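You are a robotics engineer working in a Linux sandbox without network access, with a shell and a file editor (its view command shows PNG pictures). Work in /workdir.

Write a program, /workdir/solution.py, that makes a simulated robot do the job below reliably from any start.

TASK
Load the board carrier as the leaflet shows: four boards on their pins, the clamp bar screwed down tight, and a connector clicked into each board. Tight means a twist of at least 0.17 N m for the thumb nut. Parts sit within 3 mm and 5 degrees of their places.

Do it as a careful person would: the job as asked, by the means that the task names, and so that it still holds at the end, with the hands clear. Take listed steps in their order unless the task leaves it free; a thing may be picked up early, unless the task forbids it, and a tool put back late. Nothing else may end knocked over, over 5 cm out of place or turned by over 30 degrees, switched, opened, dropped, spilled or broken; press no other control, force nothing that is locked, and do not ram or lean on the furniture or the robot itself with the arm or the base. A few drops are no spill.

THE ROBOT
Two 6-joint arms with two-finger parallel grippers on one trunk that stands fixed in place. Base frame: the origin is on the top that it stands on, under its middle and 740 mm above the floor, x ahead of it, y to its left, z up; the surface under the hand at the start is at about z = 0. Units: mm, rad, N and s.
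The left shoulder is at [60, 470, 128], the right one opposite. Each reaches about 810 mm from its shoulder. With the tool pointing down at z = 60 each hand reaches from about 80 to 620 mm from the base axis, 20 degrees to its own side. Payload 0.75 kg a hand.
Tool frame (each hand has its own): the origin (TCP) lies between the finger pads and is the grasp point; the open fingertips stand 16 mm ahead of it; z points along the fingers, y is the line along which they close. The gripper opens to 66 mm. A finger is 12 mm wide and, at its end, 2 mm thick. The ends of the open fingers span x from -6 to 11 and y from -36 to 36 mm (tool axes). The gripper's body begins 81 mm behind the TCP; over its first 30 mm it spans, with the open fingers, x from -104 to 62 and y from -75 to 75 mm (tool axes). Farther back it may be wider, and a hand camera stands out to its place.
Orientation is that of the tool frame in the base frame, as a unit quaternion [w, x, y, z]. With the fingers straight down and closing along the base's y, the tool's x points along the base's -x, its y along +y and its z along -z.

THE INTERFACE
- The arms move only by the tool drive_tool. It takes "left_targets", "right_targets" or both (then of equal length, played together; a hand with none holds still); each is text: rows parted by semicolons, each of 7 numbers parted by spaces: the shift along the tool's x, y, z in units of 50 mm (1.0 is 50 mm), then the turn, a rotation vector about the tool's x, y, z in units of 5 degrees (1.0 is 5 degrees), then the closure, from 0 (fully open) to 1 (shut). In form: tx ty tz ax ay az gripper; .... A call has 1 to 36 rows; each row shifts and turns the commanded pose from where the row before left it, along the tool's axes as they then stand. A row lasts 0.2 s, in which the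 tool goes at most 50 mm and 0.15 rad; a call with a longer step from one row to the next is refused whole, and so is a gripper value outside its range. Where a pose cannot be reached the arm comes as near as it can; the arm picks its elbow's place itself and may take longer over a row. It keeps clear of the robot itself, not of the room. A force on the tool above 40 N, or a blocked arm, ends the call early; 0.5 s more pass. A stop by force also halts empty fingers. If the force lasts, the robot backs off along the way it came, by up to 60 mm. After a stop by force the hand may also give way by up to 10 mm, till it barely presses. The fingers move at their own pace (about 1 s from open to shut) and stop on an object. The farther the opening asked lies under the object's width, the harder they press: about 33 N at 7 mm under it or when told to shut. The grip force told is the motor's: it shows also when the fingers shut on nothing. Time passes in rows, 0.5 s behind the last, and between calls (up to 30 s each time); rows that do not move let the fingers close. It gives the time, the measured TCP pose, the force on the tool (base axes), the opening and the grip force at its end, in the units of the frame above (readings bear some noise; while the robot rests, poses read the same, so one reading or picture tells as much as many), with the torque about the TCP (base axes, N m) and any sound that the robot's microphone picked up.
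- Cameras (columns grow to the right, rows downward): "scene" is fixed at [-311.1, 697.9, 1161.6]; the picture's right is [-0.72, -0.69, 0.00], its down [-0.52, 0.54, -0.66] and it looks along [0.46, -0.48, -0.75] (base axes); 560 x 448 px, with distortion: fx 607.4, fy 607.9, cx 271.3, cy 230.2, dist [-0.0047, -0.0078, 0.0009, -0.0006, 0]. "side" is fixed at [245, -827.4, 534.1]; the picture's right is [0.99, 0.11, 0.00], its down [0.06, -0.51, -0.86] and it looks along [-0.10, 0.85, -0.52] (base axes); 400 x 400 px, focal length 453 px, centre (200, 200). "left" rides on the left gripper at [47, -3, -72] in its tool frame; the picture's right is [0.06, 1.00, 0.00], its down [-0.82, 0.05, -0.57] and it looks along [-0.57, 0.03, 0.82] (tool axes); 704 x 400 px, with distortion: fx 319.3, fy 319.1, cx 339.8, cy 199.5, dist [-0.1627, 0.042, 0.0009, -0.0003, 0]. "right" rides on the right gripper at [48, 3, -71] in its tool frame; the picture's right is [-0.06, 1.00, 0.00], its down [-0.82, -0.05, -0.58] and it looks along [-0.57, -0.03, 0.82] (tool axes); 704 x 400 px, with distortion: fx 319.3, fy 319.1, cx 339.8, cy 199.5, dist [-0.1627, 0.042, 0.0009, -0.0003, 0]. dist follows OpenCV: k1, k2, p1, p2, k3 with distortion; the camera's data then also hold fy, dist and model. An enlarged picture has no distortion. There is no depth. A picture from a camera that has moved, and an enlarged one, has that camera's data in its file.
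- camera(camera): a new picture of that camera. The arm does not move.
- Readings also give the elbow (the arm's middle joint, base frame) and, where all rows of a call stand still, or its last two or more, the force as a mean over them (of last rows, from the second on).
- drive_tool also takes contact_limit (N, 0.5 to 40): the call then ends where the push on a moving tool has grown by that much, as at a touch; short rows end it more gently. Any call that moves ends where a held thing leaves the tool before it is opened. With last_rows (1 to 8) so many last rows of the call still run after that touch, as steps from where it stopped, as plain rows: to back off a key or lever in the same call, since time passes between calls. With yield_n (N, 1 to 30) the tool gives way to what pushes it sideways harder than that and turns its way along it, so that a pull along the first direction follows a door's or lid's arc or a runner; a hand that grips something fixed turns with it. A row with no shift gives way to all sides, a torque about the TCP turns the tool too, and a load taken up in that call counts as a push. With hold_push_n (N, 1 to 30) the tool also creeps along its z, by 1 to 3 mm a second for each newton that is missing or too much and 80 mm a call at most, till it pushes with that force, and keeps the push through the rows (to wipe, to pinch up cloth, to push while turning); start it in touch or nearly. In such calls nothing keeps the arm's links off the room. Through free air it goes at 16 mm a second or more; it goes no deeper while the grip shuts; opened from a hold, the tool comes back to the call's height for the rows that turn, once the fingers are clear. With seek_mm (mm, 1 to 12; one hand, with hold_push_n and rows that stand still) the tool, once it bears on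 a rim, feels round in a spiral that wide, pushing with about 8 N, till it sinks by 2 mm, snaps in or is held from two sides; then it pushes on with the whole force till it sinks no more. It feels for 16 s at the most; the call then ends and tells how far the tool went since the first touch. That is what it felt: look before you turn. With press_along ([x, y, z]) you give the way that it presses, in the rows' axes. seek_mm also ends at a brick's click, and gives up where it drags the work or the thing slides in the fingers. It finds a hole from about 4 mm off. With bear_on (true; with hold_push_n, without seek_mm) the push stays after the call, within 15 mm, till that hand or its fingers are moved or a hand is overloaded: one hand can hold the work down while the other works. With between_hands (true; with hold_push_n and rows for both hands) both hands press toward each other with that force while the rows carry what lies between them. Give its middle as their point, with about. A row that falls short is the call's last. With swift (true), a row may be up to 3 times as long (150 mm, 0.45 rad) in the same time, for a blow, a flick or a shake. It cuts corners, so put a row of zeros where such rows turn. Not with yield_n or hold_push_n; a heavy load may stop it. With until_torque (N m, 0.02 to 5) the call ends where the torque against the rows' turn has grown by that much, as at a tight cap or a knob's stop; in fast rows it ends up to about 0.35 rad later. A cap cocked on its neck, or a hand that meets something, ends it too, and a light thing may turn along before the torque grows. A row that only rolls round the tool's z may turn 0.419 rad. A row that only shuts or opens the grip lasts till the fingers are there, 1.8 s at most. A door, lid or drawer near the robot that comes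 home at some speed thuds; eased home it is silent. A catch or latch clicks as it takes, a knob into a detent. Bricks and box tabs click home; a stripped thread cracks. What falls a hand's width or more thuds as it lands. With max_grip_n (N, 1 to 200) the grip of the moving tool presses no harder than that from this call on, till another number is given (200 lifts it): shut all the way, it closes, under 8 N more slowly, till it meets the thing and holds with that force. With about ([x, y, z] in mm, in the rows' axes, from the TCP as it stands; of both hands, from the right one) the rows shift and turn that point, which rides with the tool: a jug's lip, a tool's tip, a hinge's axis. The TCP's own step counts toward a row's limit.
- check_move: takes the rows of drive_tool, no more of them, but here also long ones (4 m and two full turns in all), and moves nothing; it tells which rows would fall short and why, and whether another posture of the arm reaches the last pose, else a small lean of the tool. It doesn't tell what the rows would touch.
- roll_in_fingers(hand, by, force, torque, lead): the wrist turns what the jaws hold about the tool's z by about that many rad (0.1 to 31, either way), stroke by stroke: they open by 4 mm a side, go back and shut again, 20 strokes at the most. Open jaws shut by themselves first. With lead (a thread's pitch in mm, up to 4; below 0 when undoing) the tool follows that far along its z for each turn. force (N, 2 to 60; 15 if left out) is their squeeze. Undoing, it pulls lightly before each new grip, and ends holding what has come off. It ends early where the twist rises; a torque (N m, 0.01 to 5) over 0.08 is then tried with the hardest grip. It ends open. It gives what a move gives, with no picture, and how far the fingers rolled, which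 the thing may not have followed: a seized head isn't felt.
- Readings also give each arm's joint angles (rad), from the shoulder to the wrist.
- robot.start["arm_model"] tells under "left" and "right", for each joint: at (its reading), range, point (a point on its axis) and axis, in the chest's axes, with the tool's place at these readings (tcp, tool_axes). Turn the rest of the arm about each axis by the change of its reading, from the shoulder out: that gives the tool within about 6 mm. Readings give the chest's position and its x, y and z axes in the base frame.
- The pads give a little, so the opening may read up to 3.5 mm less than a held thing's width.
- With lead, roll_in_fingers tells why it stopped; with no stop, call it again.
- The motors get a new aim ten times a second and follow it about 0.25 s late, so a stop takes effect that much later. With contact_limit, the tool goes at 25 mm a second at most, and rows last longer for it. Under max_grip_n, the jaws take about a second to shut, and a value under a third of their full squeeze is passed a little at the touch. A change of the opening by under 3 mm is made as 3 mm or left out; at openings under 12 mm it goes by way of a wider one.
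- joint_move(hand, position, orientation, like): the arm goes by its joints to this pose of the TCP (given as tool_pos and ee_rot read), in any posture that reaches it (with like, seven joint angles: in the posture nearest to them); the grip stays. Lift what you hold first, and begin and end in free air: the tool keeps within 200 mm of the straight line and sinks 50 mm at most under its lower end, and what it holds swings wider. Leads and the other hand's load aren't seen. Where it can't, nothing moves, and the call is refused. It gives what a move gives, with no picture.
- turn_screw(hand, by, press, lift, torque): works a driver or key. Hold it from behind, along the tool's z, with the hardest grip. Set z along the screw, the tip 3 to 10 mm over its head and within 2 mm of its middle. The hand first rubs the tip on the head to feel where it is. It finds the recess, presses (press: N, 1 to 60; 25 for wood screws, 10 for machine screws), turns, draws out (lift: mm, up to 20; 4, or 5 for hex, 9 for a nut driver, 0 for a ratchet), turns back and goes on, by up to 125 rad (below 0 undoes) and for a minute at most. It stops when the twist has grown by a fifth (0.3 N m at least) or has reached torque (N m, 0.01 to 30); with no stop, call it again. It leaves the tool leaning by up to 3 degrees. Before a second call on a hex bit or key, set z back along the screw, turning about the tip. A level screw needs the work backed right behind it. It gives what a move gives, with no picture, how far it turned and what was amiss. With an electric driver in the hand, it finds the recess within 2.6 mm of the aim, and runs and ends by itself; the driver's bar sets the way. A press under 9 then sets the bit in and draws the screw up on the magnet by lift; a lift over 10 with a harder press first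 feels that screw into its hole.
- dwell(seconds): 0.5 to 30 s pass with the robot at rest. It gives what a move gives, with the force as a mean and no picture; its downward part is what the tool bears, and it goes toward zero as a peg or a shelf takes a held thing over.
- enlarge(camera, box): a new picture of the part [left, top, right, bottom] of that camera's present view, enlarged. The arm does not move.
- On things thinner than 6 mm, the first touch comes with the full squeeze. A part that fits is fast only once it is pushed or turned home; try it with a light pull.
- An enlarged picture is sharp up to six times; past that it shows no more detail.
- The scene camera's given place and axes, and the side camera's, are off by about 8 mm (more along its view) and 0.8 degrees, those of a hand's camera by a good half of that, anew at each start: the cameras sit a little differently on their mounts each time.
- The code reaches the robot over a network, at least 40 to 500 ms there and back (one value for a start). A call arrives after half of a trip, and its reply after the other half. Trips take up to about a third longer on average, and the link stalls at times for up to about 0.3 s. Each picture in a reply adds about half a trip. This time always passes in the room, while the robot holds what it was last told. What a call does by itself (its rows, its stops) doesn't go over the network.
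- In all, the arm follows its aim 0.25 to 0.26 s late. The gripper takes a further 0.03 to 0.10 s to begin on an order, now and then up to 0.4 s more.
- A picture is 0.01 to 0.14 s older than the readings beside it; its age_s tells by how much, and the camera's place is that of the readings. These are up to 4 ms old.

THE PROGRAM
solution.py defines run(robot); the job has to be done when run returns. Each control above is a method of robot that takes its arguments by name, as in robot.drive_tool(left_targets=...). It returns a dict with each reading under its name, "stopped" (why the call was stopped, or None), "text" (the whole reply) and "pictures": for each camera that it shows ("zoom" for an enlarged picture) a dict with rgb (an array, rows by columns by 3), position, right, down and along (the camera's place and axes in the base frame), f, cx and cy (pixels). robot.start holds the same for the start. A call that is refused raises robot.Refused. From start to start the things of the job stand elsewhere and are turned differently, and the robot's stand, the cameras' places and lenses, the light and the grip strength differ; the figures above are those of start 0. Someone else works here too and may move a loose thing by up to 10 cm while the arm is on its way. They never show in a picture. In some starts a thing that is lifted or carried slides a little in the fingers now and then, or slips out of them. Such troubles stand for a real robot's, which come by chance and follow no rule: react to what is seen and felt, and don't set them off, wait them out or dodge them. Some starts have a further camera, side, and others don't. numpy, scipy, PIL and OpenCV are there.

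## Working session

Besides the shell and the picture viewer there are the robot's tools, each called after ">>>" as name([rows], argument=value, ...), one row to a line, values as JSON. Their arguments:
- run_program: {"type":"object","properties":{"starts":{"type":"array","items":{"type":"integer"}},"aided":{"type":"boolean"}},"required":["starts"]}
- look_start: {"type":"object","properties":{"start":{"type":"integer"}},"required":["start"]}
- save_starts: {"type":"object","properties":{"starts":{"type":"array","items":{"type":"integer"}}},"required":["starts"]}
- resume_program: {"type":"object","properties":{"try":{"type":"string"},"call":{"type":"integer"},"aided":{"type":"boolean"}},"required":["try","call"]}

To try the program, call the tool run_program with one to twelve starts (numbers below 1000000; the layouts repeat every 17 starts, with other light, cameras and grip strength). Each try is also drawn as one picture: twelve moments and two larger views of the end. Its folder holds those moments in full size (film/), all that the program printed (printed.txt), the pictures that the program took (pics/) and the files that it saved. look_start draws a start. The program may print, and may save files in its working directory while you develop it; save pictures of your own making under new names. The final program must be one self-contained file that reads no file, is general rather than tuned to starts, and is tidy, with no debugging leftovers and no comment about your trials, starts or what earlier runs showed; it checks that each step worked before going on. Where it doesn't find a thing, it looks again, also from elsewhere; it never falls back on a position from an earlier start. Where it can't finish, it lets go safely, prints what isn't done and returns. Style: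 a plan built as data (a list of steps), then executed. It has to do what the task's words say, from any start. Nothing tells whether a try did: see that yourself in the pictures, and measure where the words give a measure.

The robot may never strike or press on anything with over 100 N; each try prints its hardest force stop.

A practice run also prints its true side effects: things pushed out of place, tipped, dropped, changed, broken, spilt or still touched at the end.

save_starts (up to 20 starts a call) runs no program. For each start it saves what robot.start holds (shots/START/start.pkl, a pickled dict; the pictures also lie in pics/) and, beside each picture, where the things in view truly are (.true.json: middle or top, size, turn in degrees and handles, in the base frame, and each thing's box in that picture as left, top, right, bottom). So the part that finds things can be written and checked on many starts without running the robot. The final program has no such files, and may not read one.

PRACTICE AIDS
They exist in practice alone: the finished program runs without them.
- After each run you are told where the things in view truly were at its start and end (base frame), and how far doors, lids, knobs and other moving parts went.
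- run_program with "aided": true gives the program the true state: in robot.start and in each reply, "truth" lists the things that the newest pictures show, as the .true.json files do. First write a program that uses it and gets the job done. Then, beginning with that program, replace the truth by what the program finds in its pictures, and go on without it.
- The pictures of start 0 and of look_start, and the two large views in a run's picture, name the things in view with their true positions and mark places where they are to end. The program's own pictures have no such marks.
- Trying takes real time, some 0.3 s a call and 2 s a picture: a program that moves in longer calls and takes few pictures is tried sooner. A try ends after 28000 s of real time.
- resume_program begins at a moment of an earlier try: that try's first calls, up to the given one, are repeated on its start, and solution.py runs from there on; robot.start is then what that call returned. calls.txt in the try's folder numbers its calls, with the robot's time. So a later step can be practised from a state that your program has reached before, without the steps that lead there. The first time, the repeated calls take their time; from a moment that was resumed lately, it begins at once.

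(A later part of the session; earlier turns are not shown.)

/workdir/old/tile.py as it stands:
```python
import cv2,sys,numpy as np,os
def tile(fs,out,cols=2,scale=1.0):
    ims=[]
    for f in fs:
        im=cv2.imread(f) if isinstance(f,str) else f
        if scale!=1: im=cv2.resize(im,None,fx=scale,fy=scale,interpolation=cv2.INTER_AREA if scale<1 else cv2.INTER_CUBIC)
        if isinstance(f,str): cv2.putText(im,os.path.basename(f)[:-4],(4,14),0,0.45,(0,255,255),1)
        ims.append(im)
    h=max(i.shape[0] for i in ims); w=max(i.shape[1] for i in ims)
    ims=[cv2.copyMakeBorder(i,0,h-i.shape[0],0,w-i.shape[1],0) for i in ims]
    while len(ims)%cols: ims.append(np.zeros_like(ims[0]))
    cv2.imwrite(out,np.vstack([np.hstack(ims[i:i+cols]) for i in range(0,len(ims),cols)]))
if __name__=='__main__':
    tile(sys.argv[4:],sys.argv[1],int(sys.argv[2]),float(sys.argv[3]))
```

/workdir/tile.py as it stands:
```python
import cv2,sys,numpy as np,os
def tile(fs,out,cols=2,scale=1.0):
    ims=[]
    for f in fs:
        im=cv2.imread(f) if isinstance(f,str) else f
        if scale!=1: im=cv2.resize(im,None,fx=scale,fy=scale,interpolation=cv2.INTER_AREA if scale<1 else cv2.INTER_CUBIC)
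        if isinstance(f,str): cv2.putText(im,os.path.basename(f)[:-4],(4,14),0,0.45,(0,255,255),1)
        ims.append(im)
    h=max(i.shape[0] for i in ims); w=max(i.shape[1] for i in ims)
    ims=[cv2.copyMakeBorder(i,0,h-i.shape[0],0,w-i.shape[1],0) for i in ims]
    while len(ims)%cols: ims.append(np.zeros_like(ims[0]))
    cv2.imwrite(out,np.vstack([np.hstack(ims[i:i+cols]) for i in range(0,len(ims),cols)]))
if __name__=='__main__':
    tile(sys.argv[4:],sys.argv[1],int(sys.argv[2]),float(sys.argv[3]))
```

```bash
cd /workdir; ls; wc -l src/*.py; cat solution.py; cat dev.py
```

```text
__pycache__
dev.py
g_board.pkl
g_car.pkl
g_car0.pkl
geo_poses.pkl
gfit.py
off.py
old
pics
plot.py
runs
shots
solution.py
src
start0
t1.py
t2.py
t3.py
t4.py
t5.py
tile.py
v
xarm.py
   93 src/a_base.py
  114 src/b_shape.py
  183 src/c_view.py
  143 src/d_parts.py
   55 src/e_kin.py
  178 src/f_hand.py
  150 src/g_bench.py
  131 src/h_map.py
  172 src/i_find.py
  102 src/j_plan.py
  145 src/k_skills.py
 1466 total
import sys; sys.path.insert(0,'/workdir')
from dev import *
import dev
def run(robot):
    sys.stdout=open('log.txt','w',buffering=1); t=time.time(); robot=Spy(robot)
    b=Bench(robot)
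    for h in sorted(b.hands,key=lambda h:abs(h.T[1,3])): b.travel(h,b.rest(h))
    for h in b.hands: h.find_mount([h.plain,h.snap()])
    views=survey(b,0); find_carrier(b,views); find_leaflets(b,views); find_parts(b,views)
    if missing(b): find_parts(b,survey(b,1))
    print('missing',[k.name for k in missing(b)],time.time()-t); compare(b,robot); watch()
    of=lambda k:[x for x in b.things if x.kind is k and x.parent is None]
    def do(k,seat):
        th=min(of(k),key=lambda x:norm(apart(x.T,seat.T)[:2]))
        for _ in range(3):
            st,m=next_leg(b,th,seat); print('==',k.name,m.hand.name,m.hold.width,m.hold.lean,robot.n)
            pick(b,th,m); put(b,th,st,m); print([t for t in robot.truth if k.name in t['name'] and norm(th.T[:2,3]-t['centre'][:2])<20])
            if st is seat: return th
    bs=[do(BOARD,s) for s in sorted([Seat(b.carrier,pose((x,0,PAD_TOP))) for x in PADS],key=lambda s:s.T[1,3])]
    do(BAR,Seat(b.carrier,pose((0,12,41))))
    print(time.time()-t)
import sys,json,glob,pickle,os,time
def loadsrc(names,g):
    for n in names: exec(compile(open(n).read(),n,'exec'),g)
loadsrc(sorted(glob.glob('/workdir/src/*.py')),globals())
from tile import tile
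np.set_printoptions(precision=2,suppress=True,linewidth=200)
DEG=np.array([1,1,1,57.3,57.3,57.3])
def loadpic(f):
    d=json.load(open(f[:-4]+'.json')); d['rgb']=cv2.imread(f)[:,:,::-1].copy(); return d
def draw(view,items,scale=1,gain=1.0,im=None,first=0):
    if im is None:
        im=(255*np.clip(view.rgb[:,:,::-1]/255,0,1)**(1/gain)).astype(np.uint8).copy()
        if scale!=1: im=cv2.resize(im,None,fx=scale,fy=scale,interpolation=cv2.INTER_CUBIC)
    for k,(shape,T) in enumerate(items):
        rows=view.edges(shape,T)
        if len(rows)==0: continue
        px=view.project(apply(T,rows[:,:3]))
        for p in (px+0.5)*scale-0.5:
            x,y=int(round(p[0])),int(round(p[1]))
            im[max(y,0):y+2,max(x,0):x+2]=[(0,0,255),(0,255,0),(255,0,255),(0,255,255)][(k+first)%4]
    return im
LOG=[]
def watch(save=True,quiet=False):
    """log every sight() with an overlay"""
    old=Bench.sight
    def sight(self,view,thing,guesses,*a,**k):
        t=time.time(); fit=old(self,view,thing,guesses,*a,**k); n=len(LOG); LOG.append(n)
        who=sys._getframe(1).f_code.co_name
        if not hasattr(view,'n'): view.n=n; view.im=None; view.k=0
        if not quiet: print(f"{n:3d} {who[:9]} {view.hand.name[0]} {thing.kind.name[:5]} f={fit.found:.2f} L={fit.length:.0f} at {fit.T[:3,3].round(1)} yaw {yaw_of(fit.T):.1f} tilt {tilt_of(fit.T):.1f} d {(apart(guesses[0],fit.T)*DEG).round(1)} {time.time()-t:.1f}s")
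        if save:
            os.makedirs('o',exist_ok=True)
            view.im=draw(view,[(thing.kind.shape,fit.T)],im=view.im,first=view.k); view.k+=1
            cv2.imwrite(f'o/{view.n:03d}.jpg',view.im)
            d=dict(view.__dict__,rgb=cv2.imencode('.png',view.rgb.astype(np.uint8))[1],tone=None,maps={},hand=view.hand.name,im=None,screen=view.screen.solids,fingers=None)
            pickle.dump(dict(view=d,kind=thing.kind.name,T=fit.T,found=fit.found,guesses=guesses,a=a,k=k,who=who),open(f'o/{n:03d}.pkl','wb'))
        return fit
    Bench.sight=sight
def reload_sight(f):
    D=pickle.load(open(f,'rb')); v=View.__new__(View); v.__dict__.update(D['view'])
    v.rgb=cv2.imdecode(v.rgb,1).astype(np.float32); v.tone=cv2.GaussianBlur(np.sqrt(v.rgb+12)*16,(0,0),0.7); v.screen=Shape(v.screen,step=1000)
    D['view']=v; D['kind']={k.name:k for k in (CARRIER,BOARD,BAR,NUT,CONNECTOR)}[D['kind']]
    return D
def compare(b,robot):
    tr={}
    for t in ALLTRUTH: tr[(t['name'],tuple(np.round(t['centre'])))]=t
    for th in b.things:
        c=[t for t in tr.values() if th.kind.name in t['name'] and 'rest' not in t['name'] and 'leaflet' not in t['name'] and (th.kind is CARRIER)==('carrier' in t['name'])]
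        if c:
            t=min(c,key=lambda t:norm(th.T[:2,3]-t['centre'][:2])); print('  vs truth',th.kind.name,(th.T[:2,3]-t['centre'][:2]).round(1),round(wrap(yaw_of(th.T)-t['yaw']),1))
ALLTRUTH=[]
class Spy:
    """robot wrapper: keeps truth and logs notable replies"""
    def __init__(s,robot,verbose=False):
        s.r=robot; s.start=robot.start; s.Refused=robot.Refused; s.n=0; s.verbose=verbose; s.truth=robot.start.get('truth',[]); ALLTRUTH.extend(s.truth)
    def __getattr__(s,name):
        def call(**k):
            s.n+=1
            r=getattr(s.r,name)(**k)
            if 'truth' in r: s.truth=r['truth']; ALLTRUTH.extend(s.truth)
            opts={a:v for a,v in k.items() if 'targets' not in a}
            if r.get('stopped') or s.verbose or name in('roll_in_fingers','dwell') or (name=='drive_tool' and opts) or 'sound' in r:
                print(f'   [{s.n}] {name} {opts} stopped={r.get("stopped")}',{a:v for a,v in r.items() if a not in('text','truth','pictures','stopped') and not a.startswith(('left_','right_','chest'))})
            return r
        return call
```

```bash
cd /workdir; cat src/a_base.py src/b_shape.py src/c_view.py
```

```text
import itertools

import cv2
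import numpy as np
from scipy.optimize import least_squares
from scipy.spatial import ConvexHull
from scipy.spatial.transform import Rotation

UP = np.array([0, 0, 1.0])
DOWNWARD = np.diag([-1.0, 1, -1])


class Setback(Exception):
    """A step did not come out as it should."""


class NoWay(Setback):
    """A hand cannot get to where it is wanted."""


# ---------------------------------------------------------------- poses (4 x 4, mm)

def pose(xyz=(0, 0, 0), yaw=0.0, turn=None):
    """A pose from a place and either a yaw in degrees or a rotation matrix."""
    T = np.eye(4)
    T[:3, :3] = spin([0, 0, np.radians(yaw)]) if turn is None else turn
    T[:3, 3] = xyz
    return T


def spin(vector):
    return cv2.Rodrigues(np.asarray(vector, float))[0]


def spin_vector(R):
    return Rotation.from_matrix(R).as_rotvec()


def inverse(T):
    return pose(-T[:3, :3].T @ T[:3, 3], turn=T[:3, :3].T)


def apply(T, points):
    return np.asarray(points, float) @ T[:3, :3].T + T[:3, 3]


def twist(step):
    """The pose of a small step: three shifts and a rotation vector."""
    return pose(step[:3], turn=spin(step[3:]))


def untwist(T):
    return np.r_[T[:3, 3], spin_vector(T[:3, :3])]


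def yaw_of(T):
    return np.degrees(np.arctan2(T[1, 0], T[0, 0]))


def tilt_of(T):
    return np.degrees(np.arccos(np.clip(T[2, 2], -1, 1)))


def wrap(degrees):
    return (degrees + 180) % 360 - 180


def norm(v, axis=None):
    return np.linalg.norm(v, axis=axis)


def spread(shift, turn):
    """Standard deviations of a pose, from mm and degrees."""
    return np.r_[np.broadcast_to(shift, 3), np.radians(np.broadcast_to(turn, 3))]


def raised(T, mm):
    return pose(mm * UP) @ T


def turned(T, yaw):
    """The pose turned about the vertical through its own origin."""
    return pose(T[:3, 3], turn=spin(np.radians(yaw) * UP) @ T[:3, :3])


def apart(A, B):
    """The shift and the turn, in base axes, that lead from one pose to another."""
    return np.r_[B[:3, 3] - A[:3, 3], spin_vector(B[:3, :3] @ A[:3, :3].T)]


def nudged(T, step):
    """The pose shifted and turned about its own origin, in base axes."""
    return pose(T[:3, 3] + step[:3], turn=spin(step[3:]) @ T[:3, :3])


# ---------------------------------------------------------------- shapes

def block(x, y, z, bevel=0.0):
    """Corners of a box with the given spans and bevelled edges."""
    return np.array([[x[i] + bevel * (1 - 2 * i) * (axis != 0), y[j] + bevel * (1 - 2 * j) * (axis != 1),
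                      z[k] + bevel * (1 - 2 * k) * (axis != 2)]
                     for i in (0, 1) for j in (0, 1) for k in (0, 1) for axis in range(3 if bevel else 1)], float)


def ring(x, y, z, radius, sides=24):
    a = np.arange(sides) * 2 * np.pi / sides
    return np.c_[x + radius * np.cos(a), y + radius * np.sin(a), np.full(sides, float(z))]


def rod(x, y, *levels, sides=24):
    """Corners of an upright round solid from (height, radius) pairs."""
    return np.vstack([ring(x, y, z, radius, sides) for z, radius in levels])


def edge_rows(a, b, n1, n2, step):
    """Points along an edge, each with the edge's direction, its two faces' normals and its length."""
    length = norm(b - a)
    count = max(1, int(round(length / step)))
    points = a + (np.arange(count)[:, None] + 0.5) / count * (b - a)
    return np.c_[points, np.tile(np.r_[(b - a) / length, n1, n2, length / count], (count, 1))]


class Shape:
    """Convex solids and flat marks, as points along their edges and as things that hide or block."""

    def __init__(self, solids=(), marks=(), step=2.0):
        self.solids, self.planes, rows = list(solids), [], [np.zeros((0, 13))]
        for corners in solids:
            hull = ConvexHull(corners)
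            self.planes.append(np.unique(hull.equations.round(4), axis=0))
            for i, face in enumerate(hull.simplices):
                for k, j in enumerate(hull.neighbors[i]):
                    n1, n2 = hull.equations[i, :3], hull.equations[j, :3]
                    if j > i and n1 @ n2 < 0.9999:
                        rows.append(edge_rows(*corners[np.delete(face, k)], n1, n2, step))
        for loop in marks:
            rows += [edge_rows(a, b, UP, UP, step) for a, b in zip(loop, np.roll(loop, -1, axis=0))]
        self.rows = np.vstack(rows)

    @property
    def corners(self):
        return np.vstack(self.solids)

    def moved(self, T):
        shape, R = Shape(), T[:3, :3]
        shape.solids = [apply(T, s) for s in self.solids]
        shape.planes = [np.c_[p[:, :3] @ R.T, p[:, 3] - p[:, :3] @ R.T @ T[:3, 3]] for p in self.planes]
        shape.rows = np.c_[apply(T, self.rows[:, :3]),
                           (self.rows[:, 3:12].reshape(-1, 3) @ R.T).reshape(-1, 9), self.rows[:, 12]]
        return shape

    def __add__(self, other):
        shape = Shape()
        shape.solids, shape.planes = self.solids + other.solids, self.planes + other.planes
        shape.rows = np.vstack([self.rows, other.rows])
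        return shape

    def hides(self, eye, points, grow=-0.1):
        """Which of the points lie behind or inside a solid, as seen from the eye."""
        hidden = np.zeros(len(points), bool)
        rays = points - eye
        unit = rays / norm(rays, 1)[:, None]
        for corners, planes in zip(self.solids, self.planes):
            middle = corners.mean(0) - eye
            radius = norm(corners - eye - middle, 1).max() + abs(grow)
            near = np.flatnonzero(middle @ middle - (unit @ middle) ** 2 < radius ** 2)
            rate = rays[near] @ planes[:, :3].T
            rate[np.abs(rate) < 1e-9] = 1e-9
            at = (grow - planes[:, 3] - planes[:, :3] @ eye) / rate
            enter = np.where(rate < 0, at, 0).max(1, initial=0)
            hidden[near] |= enter < np.where(rate > 0, at, 1).min(1, initial=1)
        return hidden

    def edges(self, eye):
        """The edge points that show from the eye, as rows of point, direction and length."""
        rows = self.rows
        rays = eye - rows[:, :3]
        faces = [(rays * rows[:, k:k + 3]).sum(1) > 0 for k in (6, 9)]
        bend = (rows[:, 6:9] * rows[:, 9:12]).sum(1)
        rounded = (bend > 0.9) & (bend < 0.9999)
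        rows = rows[np.where(rounded, faces[0] ^ faces[1], faces[0] | faces[1])]
        return rows[~self.hides(eye, rows[:, :3])][:, [0, 1, 2, 3, 4, 5, 12]]


class Bulk:
    """A shape made ready for quick questions about room."""

    def __init__(self, shape):
        self.planes = shape.planes
        self.points = np.vstack([shape.rows[:, :3], shape.corners])
        self.low, self.high = (np.array([pick(s, 0) for s in shape.solids]) for pick in (np.min, np.max))

    def distance(self, points, most):
        """How near the points come to the solids, up to the given distance."""
        points = points[np.all((points > self.low.min(0) - most) & (points < self.high.max(0) + most), 1)]
        if len(points):
            near = np.all((self.low < points.max(0) + most) & (self.high > points.min(0) - most), 1)
            for k in np.flatnonzero(near):
                box = np.maximum(self.low[k] - points, points - self.high[k]).max(1)
                close = box < most
                faces = (points[close] @ self.planes[k][:, :3].T + self.planes[k][:, 3]).max(1)
                most = np.maximum(faces, box[close]).min(initial=most)
        return most

    def gap(self, other, T, most):
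        """The gap to another bulk at the pose T, up to the given width."""
        return other.distance(apply(inverse(T), self.points), self.distance(apply(T, other.points), most))


# ---------------------------------------------------------------- pictures

class View:
    """One picture with its lens, its camera's pose and the solids that may hide things in it."""

    def __init__(self, picture):
        self.rgb = picture["rgb"].astype(np.float32)
        self.size = np.array(self.rgb.shape[1::-1])
        self.focal = np.array([picture["f"], picture.get("fy", picture["f"])])
        self.centre = np.array([picture["cx"], picture["cy"]]) - 0.5
        self.dist = np.array(picture.get("dist", np.zeros(5)), float)
        axes = np.array([picture["right"], picture["down"], picture["along"]]).T
        self.told = pose(picture["position"], turn=Rotation.from_matrix(axes).as_matrix())
        self.tone = cv2.GaussianBlur(np.sqrt(self.rgb + 12) * 16, (0, 0), 0.7)
        self.camera, self.screen, self.maps = self.told, Shape(), {}

    @property
    def eye(self):
        return self.camera[:3, 3]

    def depth(self, points):
        return (points - self.eye) @ self.camera[:3, 2]

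    def project(self, points):
        local = (points - self.eye) @ self.camera[:3, :3]
        depth = np.maximum(local[..., 2], 1e-3)
        x, y = np.clip(local[..., 0] / depth, -3, 3), np.clip(local[..., 1] / depth, -3, 3)
        k1, k2, p1, p2 = self.dist[:4]
        r = x * x + y * y
        s = 1 + k1 * r + k2 * r * r
        bent = np.stack([x * s + 2 * p1 * x * y + p2 * (r + 2 * x * x),
                         y * s + p1 * (r + 2 * y * y) + 2 * p2 * x * y], -1)
        return bent * self.focal + self.centre

    def inside(self, pixels, margin=2):
        return np.all((pixels > margin) & (pixels < self.size - 1 - margin), axis=-1)

    def shows(self, points, grow=0.0):
        shown = self.inside(self.project(points), 3) & (self.depth(points) > 20)
        shown[shown] = ~self.screen.hides(self.eye, points[shown], grow)
        return shown

    def sample(self, image, pixels):
        return cv2.remap(image, pixels.astype(np.float32), None, cv2.INTER_LINEAR, borderMode=cv2.BORDER_REPLICATE)

    def edges(self, shape, T):
        """The shape's edge points that show in this picture, in the shape's frame."""
        rows = shape.edges(apply(inverse(T), self.eye))
        return rows[self.shows(apply(T, rows[:, :3]))]

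    def across(self, rows, T):
        """Pixels of edge points, their unit normals, and the pixels per mm along the edge."""
        pixels = self.project(apply(T, rows[:, :3]))
        along = (self.project(apply(T, rows[:, :3] + 0.1 * rows[:, 3:6])) - pixels) * 10
        scale = np.maximum(norm(along, 1), 1e-6)
        return pixels, along[:, ::-1] * [-1, 1] / scale[:, None], scale

    def steps(self, pixels, normals, reach):
        """Strength of the picture's steps at whole-pixel offsets along the normals."""
        offsets = np.arange(-reach - 2, reach + 3)
        line = pixels[:, None] + normals[:, None] * offsets[:, None]
        side = (normals[:, ::-1] * [1.5, -1.5])[:, None]
        tone = sum(self.sample(self.tone, line + k * side) for k in (-1, 0, 1)) / 3
        return norm(tone[:, 2:] - tone[:, :-2], 2) / np.sqrt(3)

    def match(self, pixels, normals, reach):
        """For each edge point, the offset in pixels to the step that suits it best, and its strength."""
        power = self.steps(pixels, normals, reach)
        before, mid, after = power[:, :-2], power[:, 1:-1], power[:, 2:]
        peak = (mid > before) & (mid >= after)
        offsets = np.arange(-reach, reach + 1) + np.where(
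            peak, 0.5 * (before - after) / np.minimum(before - 2 * mid + after, -1e-6), 0)
        merit = peak * mid / (mid + 25) * np.exp(-0.5 * (offsets / (0.6 * reach)) ** 2)
        pick = np.arange(len(pixels)), merit.argmax(1)
        return offsets[pick], (mid * peak)[pick]

    def edge_maps(self, shrink):
        """How sure an edge lies near each pixel of the shrunk picture, for eight directions of its normal."""
        if shrink not in self.maps:
            tone = cv2.resize(self.tone, None, fx=1 / shrink, fy=1 / shrink, interpolation=cv2.INTER_AREA)
            tone = cv2.GaussianBlur(tone, (0, 0), 0.7)
            gx, gy = (cv2.Sobel(tone, -1, *d, ksize=3) / 4 for d in ((1, 0), (0, 1)))
            xx, xy, yy = (gx * gx).mean(2), (gx * gy).mean(2), (gy * gy).mean(2)
            maps = []
            for angle in np.arange(8) * np.pi / 8:
                c, s = np.cos(angle), np.sin(angle)
                power = c * c * xx + 2 * c * s * xy + s * s * yy
                sure = ((power / (xx + yy + 1e-3)) ** 3 * power / (power + 64)).astype(np.float32)
                sure = cv2.GaussianBlur(cv2.dilate(sure, np.ones((3, 3), np.uint8)), (0, 0), 1)
                maps.append(sure - 0.5 * cv2.blur(sure, (19, 19)))
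            self.maps[shrink] = maps
        return self.maps[shrink]

    def search(self, shape, guesses, reach_mm, grain_mm, keep, normal=None):
        """The poses that suit the picture best, from the guesses slid across the normal or the line of sight."""
        best, shown = [], None
        for T in guesses:
            if shown is None or norm(apart(shown, T)[3:]) > 0.25:
                rows, shown = self.edges(shape, T), T
                rows = rows[::1 + len(rows) // 300]
            pixels, normals, scale = self.across(rows, T)
            ok = self.inside(pixels)
            if ok.sum() < 12:
                continue
            centre = apply(T, rows[ok, :3].mean(0))
            if not best:
                per_mm = self.focal[0] / self.depth(centre)
                shrink = max(1, round(grain_mm * per_mm))
                reach = int(np.clip(reach_mm * per_mm / shrink, 2, 90))
                maps = [cv2.copyMakeBorder(m, *[reach + 1] * 4, cv2.BORDER_CONSTANT) for m in self.edge_maps(shrink)]
            bins = np.round(np.arctan2(normals[:, 1], normals[:, 0]) * 8 / np.pi).astype(int) % 8
            weights = (rows[:, 6] * scale)[ok]
            score = np.zeros((2 * reach + 1, 2 * reach + 1), np.float32)
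            for (x, y), b, w in zip(((pixels[ok] + 0.5) / shrink).astype(int) + 1, bins[ok], weights / weights.sum()):
                score += np.float32(w) * maps[b][y:y + 2 * reach + 1, x:x + 2 * reach + 1]
            slope = (self.project(centre + np.eye(3)) - self.project(centre)).T / shrink
            slope = np.vstack([slope, centre - self.eye if normal is None else normal])
            for _ in range(2):
                y, x = np.unravel_index(score.argmax(), score.shape)
                best.append((score[y, x], pose(np.linalg.solve(slope, [x - reach, y - reach, 0])) @ T))
                score[max(y - 3, 0):y + 4, max(x - 3, 0):x + 4] = -1
        best.sort(key=lambda item: -item[0])
        return [T for _, T in best[:keep]]


class Fit:
    """A shape's pose, what the edges alone tell of it, and the share and length of edges found and looked for."""

    def __init__(self, T, information=np.zeros((6, 6)), found=0.0, length=0.0):
        self.T, self.information, self.found, self.length = T, information, found, length


def fit_edges(views, shape, guess, doubt, reach_mm=(2, 1.2, 0.7, 0.5), start=None):
    """Pull a shape's edges onto the steps in pictures; doubt is the guess's spread in the shape's own axes."""
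    T, prior = guess if start is None else start, np.diag(doubt ** -2.0)
    for stage, mm in enumerate(reach_mm):
        if stage in (0, len(reach_mm) - 2):
            shown = [(view, view.edges(shape, T)) for view in views]
        parts = []
        for view, rows in shown:
            if len(rows) < 12:
                continue
            points = apply(T, rows[:, :3])
            per_mm = view.focal[0] / np.median(view.depth(points))
            reach = int(np.clip(round(mm * per_mm), 2, 30))
            pixels, normals, scale = view.across(rows, T)
            offsets, power = view.match(pixels, normals, reach)
            slope = np.stack([((view.project(points + 0.1 * T[:3, k]) - pixels) * normals).sum(1) * 10
                              for k in range(3)], 1)
            seen = rows[:, 6] * np.minimum(1, scale / per_mm)
            sigma = np.hypot(0.35, 0.06 * per_mm)
            parts.append(np.c_[slope, np.cross(rows[:, :3], slope), offsets, power ** 2 / (power ** 2 + 36),
                               seen, np.full(len(rows), sigma), np.full(len(rows), max(0.3 * reach, 1.5 * sigma))])
        if not parts:
            return Fit(T)
        data = np.vstack(parts)
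        J, (offsets, strength, seen, sigma, width) = data[:, :6], data[:, 6:].T
        off, step = untwist(inverse(guess) @ T), np.zeros(6)
        for _ in range(5):
            agree = strength / (1 + ((offsets - J @ step) / width) ** 2) ** 2
            weight = agree * seen / 6 / np.maximum(sigma, width / 1.5) ** 2
            information = J.T @ (J * weight[:, None])
            step = np.linalg.solve(information + prior, J.T @ (weight * offsets) - prior @ off)
        T = T @ twist(step)
    found = (strength * seen * (np.abs(offsets - J @ step) < 2.2 * sigma)).sum() / seen.sum()
    return Fit(T, information, found, seen.sum())


def best_fit(view, shape, guesses, doubt, reach_mm, grain_mm=0.7, keep=4, normal=None):
    """Search round the guesses, fit the likeliest poses, and try the best one a little nearer and farther."""
    fits = [(Fit(guesses[0]), None)]
    reaches = [mm for mm in (4 * grain_mm, 2.5 * grain_mm, 1.5 * grain_mm) if mm > 0.8] + [0.7, 0.5]
    for start in view.search(shape, guesses, reach_mm, grain_mm, keep, normal):
        guess = min(guesses, key=lambda T: norm(apart(T, start)[3:]) + 1e-4 * norm(apart(T, start)[:3]))
        fits.append((fit_edges([view], shape, guess, doubt, reaches, start), guess))
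    best, guess = max(fits, key=lambda item: item[0].found)
    if best.found < 0.25:
        return best
    ray = apply(best.T, view.edges(shape, best.T)[:, :3].mean(0)) - view.eye
    return max([best] + [fit_edges([view], shape, guess, doubt, reaches[-3:], pose(share * ray) @ best.T)
                         for share in (-0.02, 0.02)], key=lambda fit: fit.found)
```

```bash
cd /workdir; cat src/d_parts.py src/e_kin.py src/f_hand.py
```

```text
# ---------------------------------------------------------------- the gripper and the parts

FULL_OPENING = 66.0
PAD_TOP, BAR_LEVEL = 32.1, 42.9
PADS = (-90, -30, 30, 90)
PINS = ((-18, -23), (18, -1))
STUDS = ((-132, 12), (132, 12))
SOCKET = (0, -14, 1.6)


def finger_corners(opening, side, grow=0.0):
    corners = np.array([[8.1, 0, 14.5], [-1.8, 0, 14.6], [8.1, 1.7, 14.5], [-1.8, 1.7, 14.6],
                        [20.1, 4.8, -40.8], [17.9, 24.9, -36.2], [-23.9, 6.3, -44.6], [-23.9, 26, -44.6]])
    corners += grow * np.sign(corners - [3, 1, 0])
    return (corners + [0, opening / 2, 0]) * [1, side, 1]


def knuckle_corners(opening, side):
    corners = np.vstack([rod(16, -50.7, (6, 11), (27, 11), sides=10)[:, [0, 2, 1]], block((-25, 15), (4, 27), (-81, -44))])
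    return (corners + [0, opening / 2, 0]) * [1, side, 1]


def finger_outline(opening):
    """The edges of the fingers that stand out against the bench in the hand's own camera."""
    shape, facing = Shape(), np.array([0.6, 0, -0.8])
    for side in (-1, 1):
        c = finger_corners(opening, side)
        shape.rows = np.vstack([shape.rows] + [edge_rows(c[a], c[b], facing, facing, 1.0)
                                               for a, b in ((2, 5), (0, 1), (0, 2), (1, 6))])
    return shape


def finger_screen(opening):
    """What the fingers hide from the hand's own camera."""
    return Shape([solid for side in (-1, 1)
                  for solid in (finger_corners(opening, side, 0.6), knuckle_corners(opening, side))], step=100)


def gripper_bulk(opening):
    """The room that a gripper takes, with its camera and wrist."""
    tips = [(block((-6, 9), (0, 2), (15, 16)) + [0, opening / 2, 0]) * [1, side, 1] for side in (-1, 1)]
    fingers = [np.vstack([finger_corners(opening, side), tip]) for side, tip in zip((-1, 1), tips)]
    body = [block((-104, 62), (-75, 75), (-115, -81)), block((-115, 70), (-60, 60), (-215, -115)),
            block((25, 70), (-24, 24), (-90, -60))] + [knuckle_corners(opening, side) for side in (-1, 1)]
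    return Shape(fingers, step=4) + Shape(body, step=10)


def robot_bulk():
    """The trunk and the feet of the arms."""
    pole = np.vstack([ring(0, 0, 60, 42, 8), ring(-150, 0, 500, 42, 8)])
    feet = [rod(60, y, (0, r), (z, r), sides=8) for y in (-470, 470) for z, r in ((25, 120), (170, 75))]
    return Shape([rod(0, 0, (0, 60), (45, 60), sides=12), pole] + feet, step=12)


def leaflet_bulk(half_width):
    """A standing leaflet, with room to spare; the middle of its front foot is the origin, x points back."""
    section = ((-8, 0), (205, 0), (92, 278), (110, 278))
    return Shape([np.array([[x, y, z] for x, z in section for y in (-half_width, half_width)], float)], step=12)


class Kind:
    """What is known of a kind of part: its edges, the room it takes and how it may be held.

    A grip is the point between the pads, the axis along which they close, the width there and
    how far ahead of the TCP that point lies. The part looks the same after each of its turns.
    It lies at its level over the bench, and meets its seat so far above it as its entry says.
    """

    def __init__(self, name, shape, bulk, grips=(), turns=(0,), level=0.0, entry=0.0):
        self.name, self.shape, self.bulk = name, shape, Shape(bulk, step=4)
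        self.grips, self.turns, self.level, self.entry = grips, turns, level, entry
        self.outline = 0.6 * shape.edges(np.array([100, 100, 300.0]))[:, 6].sum()


def make_carrier():
    plate = [block((-150, 150), (-55, 55), (2, 8), 0.9), block((-150, 150), (-55, 55), (8, 24), 1.4)]
    pads = [block((x - 20.55, x + 20.55), (-25.55, 23.55), (23.2, PAD_TOP), 0.8) for x in PADS]
    pins = [rod(x + a, b, (PAD_TOP, 1.5), (34.9, 1.5), (37.1, 0.7), sides=16) for x in PADS for a, b in PINS]
    spacers = [rod(x, y, (24, 6), (BAR_LEVEL - 0.8, 6), (BAR_LEVEL, 5.2)) for x, y in STUDS]
    studs = [rod(x, y, (BAR_LEVEL, 3.05), (61.5, 3.05), (63, 2)) for x, y in STUDS]
    shape = Shape(plate + pads + pins + spacers + studs, [ring(x, -40, 24, 5) for x in (-135, 135)], 1.5)
    bulk = [block((-150, 150), (-55, 55), (0, 24))]
    bulk += [block((x - 20.5, x + 20.5), (-25.5, 23.5), (24, PAD_TOP)) for x in PADS]
    bulk += [rod(x, y, (24, r), (z, r), sides=8) for x, y in STUDS for z, r in ((BAR_LEVEL, 6), (63, 3.2))]
    return Kind("carrier", shape, bulk)


def make_board():
    plate, can = block((-22, 22), (-27, 27), (0, 1.65)), block((-13, 13), (4, 20), (1, 10.65), 0.6)
    walls = [block(x, y, (1.65, 5.6)) for x, y in (
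        ((-14.4, -12.3), (-22.4, -5.6)), ((12.3, 14.4), (-22.4, -5.6)), ((-14.4, 14.4), (-7.7, -5.6)),
        ((-14.4, 3), (-22.4, -20.3)), ((7.2, 14.4), (-22.4, -20.3)))]
    chips = [block((-19.6, -13.6), (8, 16), (1.65, 2.35)), block((15.5, 19.5), (11, 17), (1.65, 2.3))]
    holes = [ring(x, y, 1.65, r) for x, y in PINS for r in (1.9, 2.95)]
    bulk = [plate, block((-13, 13), (4, 20), (0, 10.7)), block((-14.4, 14.4), (-22.4, -5.6), (0, 5.6))]
    grips = [((0, -8, 0.8), 0, 44, 10.5), ((0, 0, 0.8), 1, 54, 10.5)]
    return Kind("board", Shape([plate, can] + walls + chips, holes, 1.0), bulk, grips, level=12, entry=5)


def make_bar():
    body = block((-145, 145), (-8, 8), (2, 10))
    shape = Shape([body], [ring(x, 0, 10, 3.5) for x, _ in STUDS], 1.5)
    return Kind("bar", shape, [body], [((0, 0, 6), 1, 16, 8)], (0, 180), level=12, entry=61 - BAR_LEVEL)


def make_nut():
    body = rod(0, 0, (4, 12), (14, 12), sides=48)
    bulk = [rod(0, 0, (0, 7), (4, 12), (14, 12), sides=12)]
    return Kind("nut", Shape([body], [ring(0, 0, 14, 3.27)], 1.0), bulk, [((0, 0, 9), 1, 24, 9.5)],
                range(0, 360, 30), entry=10.1)


def make_connector():
    body, key = block((-12, 12), (-6, 6), (0, 14), 0.8), block((3.5, 6.5), (-8.3, -5.5), (0.1, 4.7))
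    flex, head = block((-10.5, -0.5), (-0.1, 0.1), (13, 32)), block((-10.5, -0.5), (-1.75, 1.75), (31.3, 37.8))
    plates = block((-12.1, 12.1), (-5.6, 5.6), (0.3, 5.8))
    bulk = [block((-12, 12), (-6, 6), (0, 14)), key, block((-10.5, -0.5), (-2, 2), (14, 38))]
    grips = [((0, 0, 10), 1, 12, 11.5), ((0, 0, 10), 0, 24, 11.5)]
    return Kind("connector", Shape([body, key, flex, head, plates], step=0.7), bulk, grips, entry=4)


CARRIER, BOARD, BAR, NUT, CONNECTOR = make_carrier(), make_board(), make_bar(), make_nut(), make_connector()


class Thing:
    """A part and where it is: on the bench, or at a pose of its own on the carrier or in a hand."""

    def __init__(self, kind, T):
        self.kind = kind
        self.put(T)

    def put(self, T, parent=None):
        self.parent, self.local = parent, T if parent is None else inverse(parent.T) @ T

    @property
    def T(self):
        return self.local if self.parent is None else self.parent.T @ self.local

    @property
    def corners(self):
        return apply(self.T, self.kind.bulk.corners)

# ---------------------------------------------------------------- kinematics

class Linkage:
    """An arm's six joints, rebuilt at zero angles from the robot's own description."""

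    def __init__(self, start, hand):
        model = start["arm_model"][hand]
        used = [j for j, axis in enumerate(model["axis"]) if norm(axis) > 0.5]
        self.used, self.limits = used, np.array(model["range"])[used]
        points, axes, at = (np.array(model[key], float)[used] for key in ("point", "axis", "at"))
        self.sense = np.sign(axes[0, 2])
        self.base = points[1] + [0, 0, start["chest position"][2]]
        upper = spin(-axes[1] * at[1]) @ (points[2] - points[1])
        outward = spin([0, 0, self.sense * at[0]])[:, 0]
        self.upper = np.array([upper @ outward, 0, upper[2]])
        self.fore = norm(points[4] - points[2])
        self.tool = norm(np.array(model["tcp"]) - points[4])
        self.crook = np.arctan2(self.upper[0], self.upper[2])

    def frames(self, q):
        """Places and axes of the joints, and the tool's pose."""
        R, at, points, axes = np.eye(3), self.base, [], []
        roll, pitch = np.array([0, 0, self.sense]), np.array([0, 1.0, 0])
        links = (None, self.upper, [0, 0, self.fore], None, None, [0, 0, self.tool])
        for angle, axis, link in zip(q, (roll, pitch, pitch, roll, pitch, roll), links):
            points.append(at)
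            axes.append(R @ axis)
            R = R @ spin(axis * angle)
            at = at if link is None else at + R @ link
        return np.array(points), np.array(axes), pose(at, turn=R)

    def forward(self, q):
        return self.frames(q)[2]

    def jacobian(self, q, point=None):
        points, axes, T = self.frames(q)
        return np.vstack([np.cross(axes, (T[:3, 3] if point is None else point) - points).T, axes.T])

    def solve(self, T):
        """The elbow-up angles for a tool pose, or None where it is beyond reach."""
        wrist = T[:3, 3] - self.tool * T[:3, 2] - self.base
        upper, span = norm(self.upper), norm(wrist)
        fold = (span ** 2 - upper ** 2 - self.fore ** 2) / (2 * upper * self.fore)
        if abs(fold) > 1:
            return None
        fold = np.arccos(fold)
        heading = np.arctan2(wrist[1], wrist[0])
        lean = np.arctan2(norm(wrist[:2]), wrist[2]) - np.arctan2(self.fore * np.sin(fold),
                                                                  upper + self.fore * np.cos(fold))
        W = (spin([0, 0, heading]) @ spin([0, lean + fold, 0])).T @ T[:3, :3]
        return np.array([self.sense * heading, lean - self.crook, fold + self.crook,
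                         self.sense * np.arctan2(W[1, 2], W[0, 2]), np.arccos(np.clip(W[2, 2], -1, 1)),
                         self.sense * np.arctan2(W[2, 1], -W[2, 0])])



# ---------------------------------------------------------------- a hand and its camera

class Hand:
    """One arm. Its poses are true ones: the readings, mended by the joints' offsets and the tool's skew."""

    def __init__(self, robot, name):
        self.robot, self.name, self.linkage = robot, name, Linkage(robot.start, name)
        self.offsets, self.skew, self.closure = np.zeros(6), np.zeros(3), 0.0
        self.read(robot.start)
        self.aim, self.aim_known = self.linkage.forward(self.angles), False
        self.plain = View(robot.start["pictures"][name])
        self.told_mount = self.mount = inverse(self.aim) @ self.plain.told

    def read(self, reply):
        """Take in the readings; the tool's place is told more finely than the angles, and sharpens them."""
        angles = np.array(reply[self.name + "_joint angles"])[self.linkage.used]
        J = self.linkage.jacobian(angles)[:3]
        miss = reply[self.name + "_tool_pos"] - self.linkage.forward(angles)[:3, 3]
        self.angles = angles + np.linalg.solve(J.T @ J + 1e5 * np.eye(6), J.T @ miss)
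        self.opening, self.reply = reply[self.name + "_opening"], reply

    def forward(self, angles):
        return self.linkage.forward(angles + self.offsets) @ pose(turn=spin(self.skew))

    @property
    def T(self):
        return self.forward(self.angles)

    def solve(self, T, fold=0.3):
        """The readings at which the tool has this pose, or None; the elbow keeps at least that fold."""
        angles = self.linkage.solve(T @ pose(turn=spin(-self.skew)))
        if angles is not None:
            angles = angles - self.offsets
            angles[5] = np.radians(wrap(np.degrees(angles[5])))
            room = np.minimum(angles - self.linkage.limits[:, 0], self.linkage.limits[:, 1] - angles)
            if room.min() > 0.08 and angles[2] > self.linkage.crook + fold and angles[4] > 0.3:
                return angles
        return None

    def aim_for(self, T):
        angles = self.solve(T, 0.15)
        if angles is None:
            raise Setback(f"the {self.name} hand does not reach there")
        return self.linkage.forward(angles)

    def play(self, aims, **options):
        """Run through commanded poses, one row each."""
        for first in range(0, len(aims), 36):
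            rows = []
            for aim in aims[first:first + 36]:
                step, self.aim = untwist(inverse(self.aim) @ aim), aim
                rows.append(" ".join(f"{v:.6f}" for v in (*step[:3] / 50, *np.degrees(step[3:]) / 5, self.closure)))
            self.read(self.robot.drive_tool(**{self.name + "_targets": "; ".join(rows)}, **options))
            lag = apart(self.linkage.forward(self.angles), self.aim)
            if self.reply["stopped"] or "hold_push_n" in options or norm(lag[:3]) > 45 or norm(lag[3:]) > 0.15:
                self.forget_aim()
                if self.reply["stopped"] and not options:
                    raise Setback(f"the {self.name} hand was stopped: {self.reply['stopped']}")
                return

    def forget_aim(self):
        self.aim, self.aim_known = self.linkage.forward(self.angles), False

    def renew_aim(self):
        """After a call that chose its own way, set the commanded pose outright."""
        if not self.aim_known:
            self.aim = raised(self.linkage.forward(self.angles), 3)
            x, y, z, w = Rotation.from_matrix(self.aim[:3, :3]).as_quat()
            try:
                self.read(self.robot.joint_move(hand=self.name, position=list(self.aim[:3, 3]),
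                                                orientation=[w, x, y, z], like=self.reply[self.name + "_joint angles"]))
                self.aim_known = True
            except self.robot.Refused:
                self.forget_aim()

    def shift(self, by, step=3.0, turn=(0, 0, 0), sway=(), **options):
        """Move the commanded pose in short rows; sway is a list of offsets laid over them."""
        count = max(1, int(np.ceil(max(norm(by) / step, norm(turn) / 0.05))), len(sway))
        sway = list(sway) + [np.zeros(3)] * (count - len(sway))
        aims = [nudged(self.aim, np.r_[by, turn] * (k + 1) / count + np.r_[sway[k], 0, 0, 0]) for k in range(count)]
        if self.linkage.solve(aims[-1]) is None:
            raise Setback(f"the {self.name} hand does not reach there")
        self.play(aims, **options)

    def open_to(self, opening, **options):
        self.closure = float(np.clip(1 - opening / FULL_OPENING, 0, 1))
        self.play([self.aim], **options)

    def bearing(self, point):
        return np.degrees(np.arctan2(*(point - self.linkage.base)[1::-1]))

    def across(self, T):
        """The bearing square to a pose's x that lies nearer to the arm's own."""
        return min((yaw_of(T) - 90, yaw_of(T) + 90), key=lambda yaw: abs(wrap(yaw - self.bearing(T[:3, 3]))))

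    def sideways(self):
        """The way the tool goes when only the first joint turns."""
        way = np.cross(UP, self.aim[:3, 3] - self.linkage.base)
        return way / norm(way)

    def miss(self, goal, point=(0, 0, 0)):
        return apply(goal, point) - apply(self.T, point)

    def rise(self, mm, step=4.0):
        """Lift the tool straight up by about that much, whatever friction holds it back."""
        goal = raised(self.T, mm)
        self.shift((mm + 4) * UP, step)
        for _ in range(3):
            if self.miss(goal)[2] > 2:
                self.shift((self.miss(goal)[2] + 1) * UP, step)

    def face(self, goal, within):
        """Turn the tool to the goal's axes, to within so many degrees about each base axis."""
        for _ in range(4):
            if np.all(np.abs(np.degrees(apart(self.T, goal)[3:])) < within):
                break
            turn = apart(self.linkage.forward(self.angles), self.aim_for(pose(self.T[:3, 3], turn=goal[:3, :3])))
            self.shift(turn[:3], turn=turn[3:])

    def glide(self, goal, point=(0, 0, 0), within=0.5):
        """Bring a point of the tool down onto its goal in ever shorter steps, so that friction holds steady.

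        The first joint has no part in going down; a fading sway leaves it in the middle of its play.
        """
        for _ in range(16):
            miss = self.miss(goal, point)
            aside, above = norm(miss[:2]), -miss[2]
            if aside < within and abs(above) < 1:
                return True
            if above < -1:
                self.rise(4 - above)
                continue
            drop = 0.6 * above if aside < max(within, 0.3 * above) else 0.3 * above
            side = self.sideways()
            sway = [side * mm for mm in np.repeat([3, -2.5, 2, -1.6, 1.2, -0.7, 0], 2)]
            self.shift(np.r_[0.8 * miss[:2], -drop - 0.4 * (above > 1)], max(0.7, drop / 5),
                       sway=sway if abs(miss @ side) > 0.7 * within and above > 0 else ())
        return norm(self.miss(goal, point)) < within + 1

    def snap(self, around=None, margin=3.0):
        """A picture from the hand's camera, enlarged round the given points if there are any."""
        if around is None:
            picture = self.robot.camera(camera=self.name)["pictures"][self.name]
        else:
            self.plain.camera = self.T @ self.mount
            pixels = self.plain.project(around)
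            grow = margin * self.plain.focal[0] / max(self.plain.depth(around).min(), 40)
            low, high = pixels.min(0) - grow, pixels.max(0) + grow
            half = np.maximum((high - low) / 2, self.plain.size / 12)
            middle = np.clip((low + high) / 2, self.plain.size / 12, self.plain.size * 11 / 12)
            box = np.r_[np.maximum(middle - half, 0), np.minimum(middle + half, self.plain.size)]
            picture = self.robot.enlarge(camera=self.name, box=[int(v) for v in box])["pictures"]["zoom"]
        view = View(picture)
        view.hand, view.opening = self, self.opening
        view.angles = self.linkage.solve(view.told @ inverse(self.told_mount))
        self.locate(view)
        return view

    def locate(self, view):
        """Give a picture the camera pose that the present offsets and mount imply."""
        view.tool = self.forward(view.angles)
        view.camera = view.tool @ self.mount
        view.screen = view.fingers = finger_screen(view.opening).moved(view.tool)

    def find_mount(self, views):
        """Find how the camera sits on the hand from where the open fingers show."""
        outline, fits = finger_outline(FULL_OPENING), []
        for view in views:
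            view.camera, view.screen = self.told_mount, Shape()
            guesses = [pose(self.told_mount[:3, 2] * mm) for mm in sorted(range(-18, 19, 3), key=abs)]
            fits.append(best_fit(view, outline, guesses, spread(8, 0.5), 18, 0.4))
        best = max(fit.found for fit in fits)
        if best < 0.6:
            raise Setback(f"the {self.name} camera does not show the fingers")
        error = np.median([untwist(fit.T) for fit in fits if fit.found > best - 0.1], axis=0)
        self.mount = inverse(twist(error)) @ self.told_mount
```

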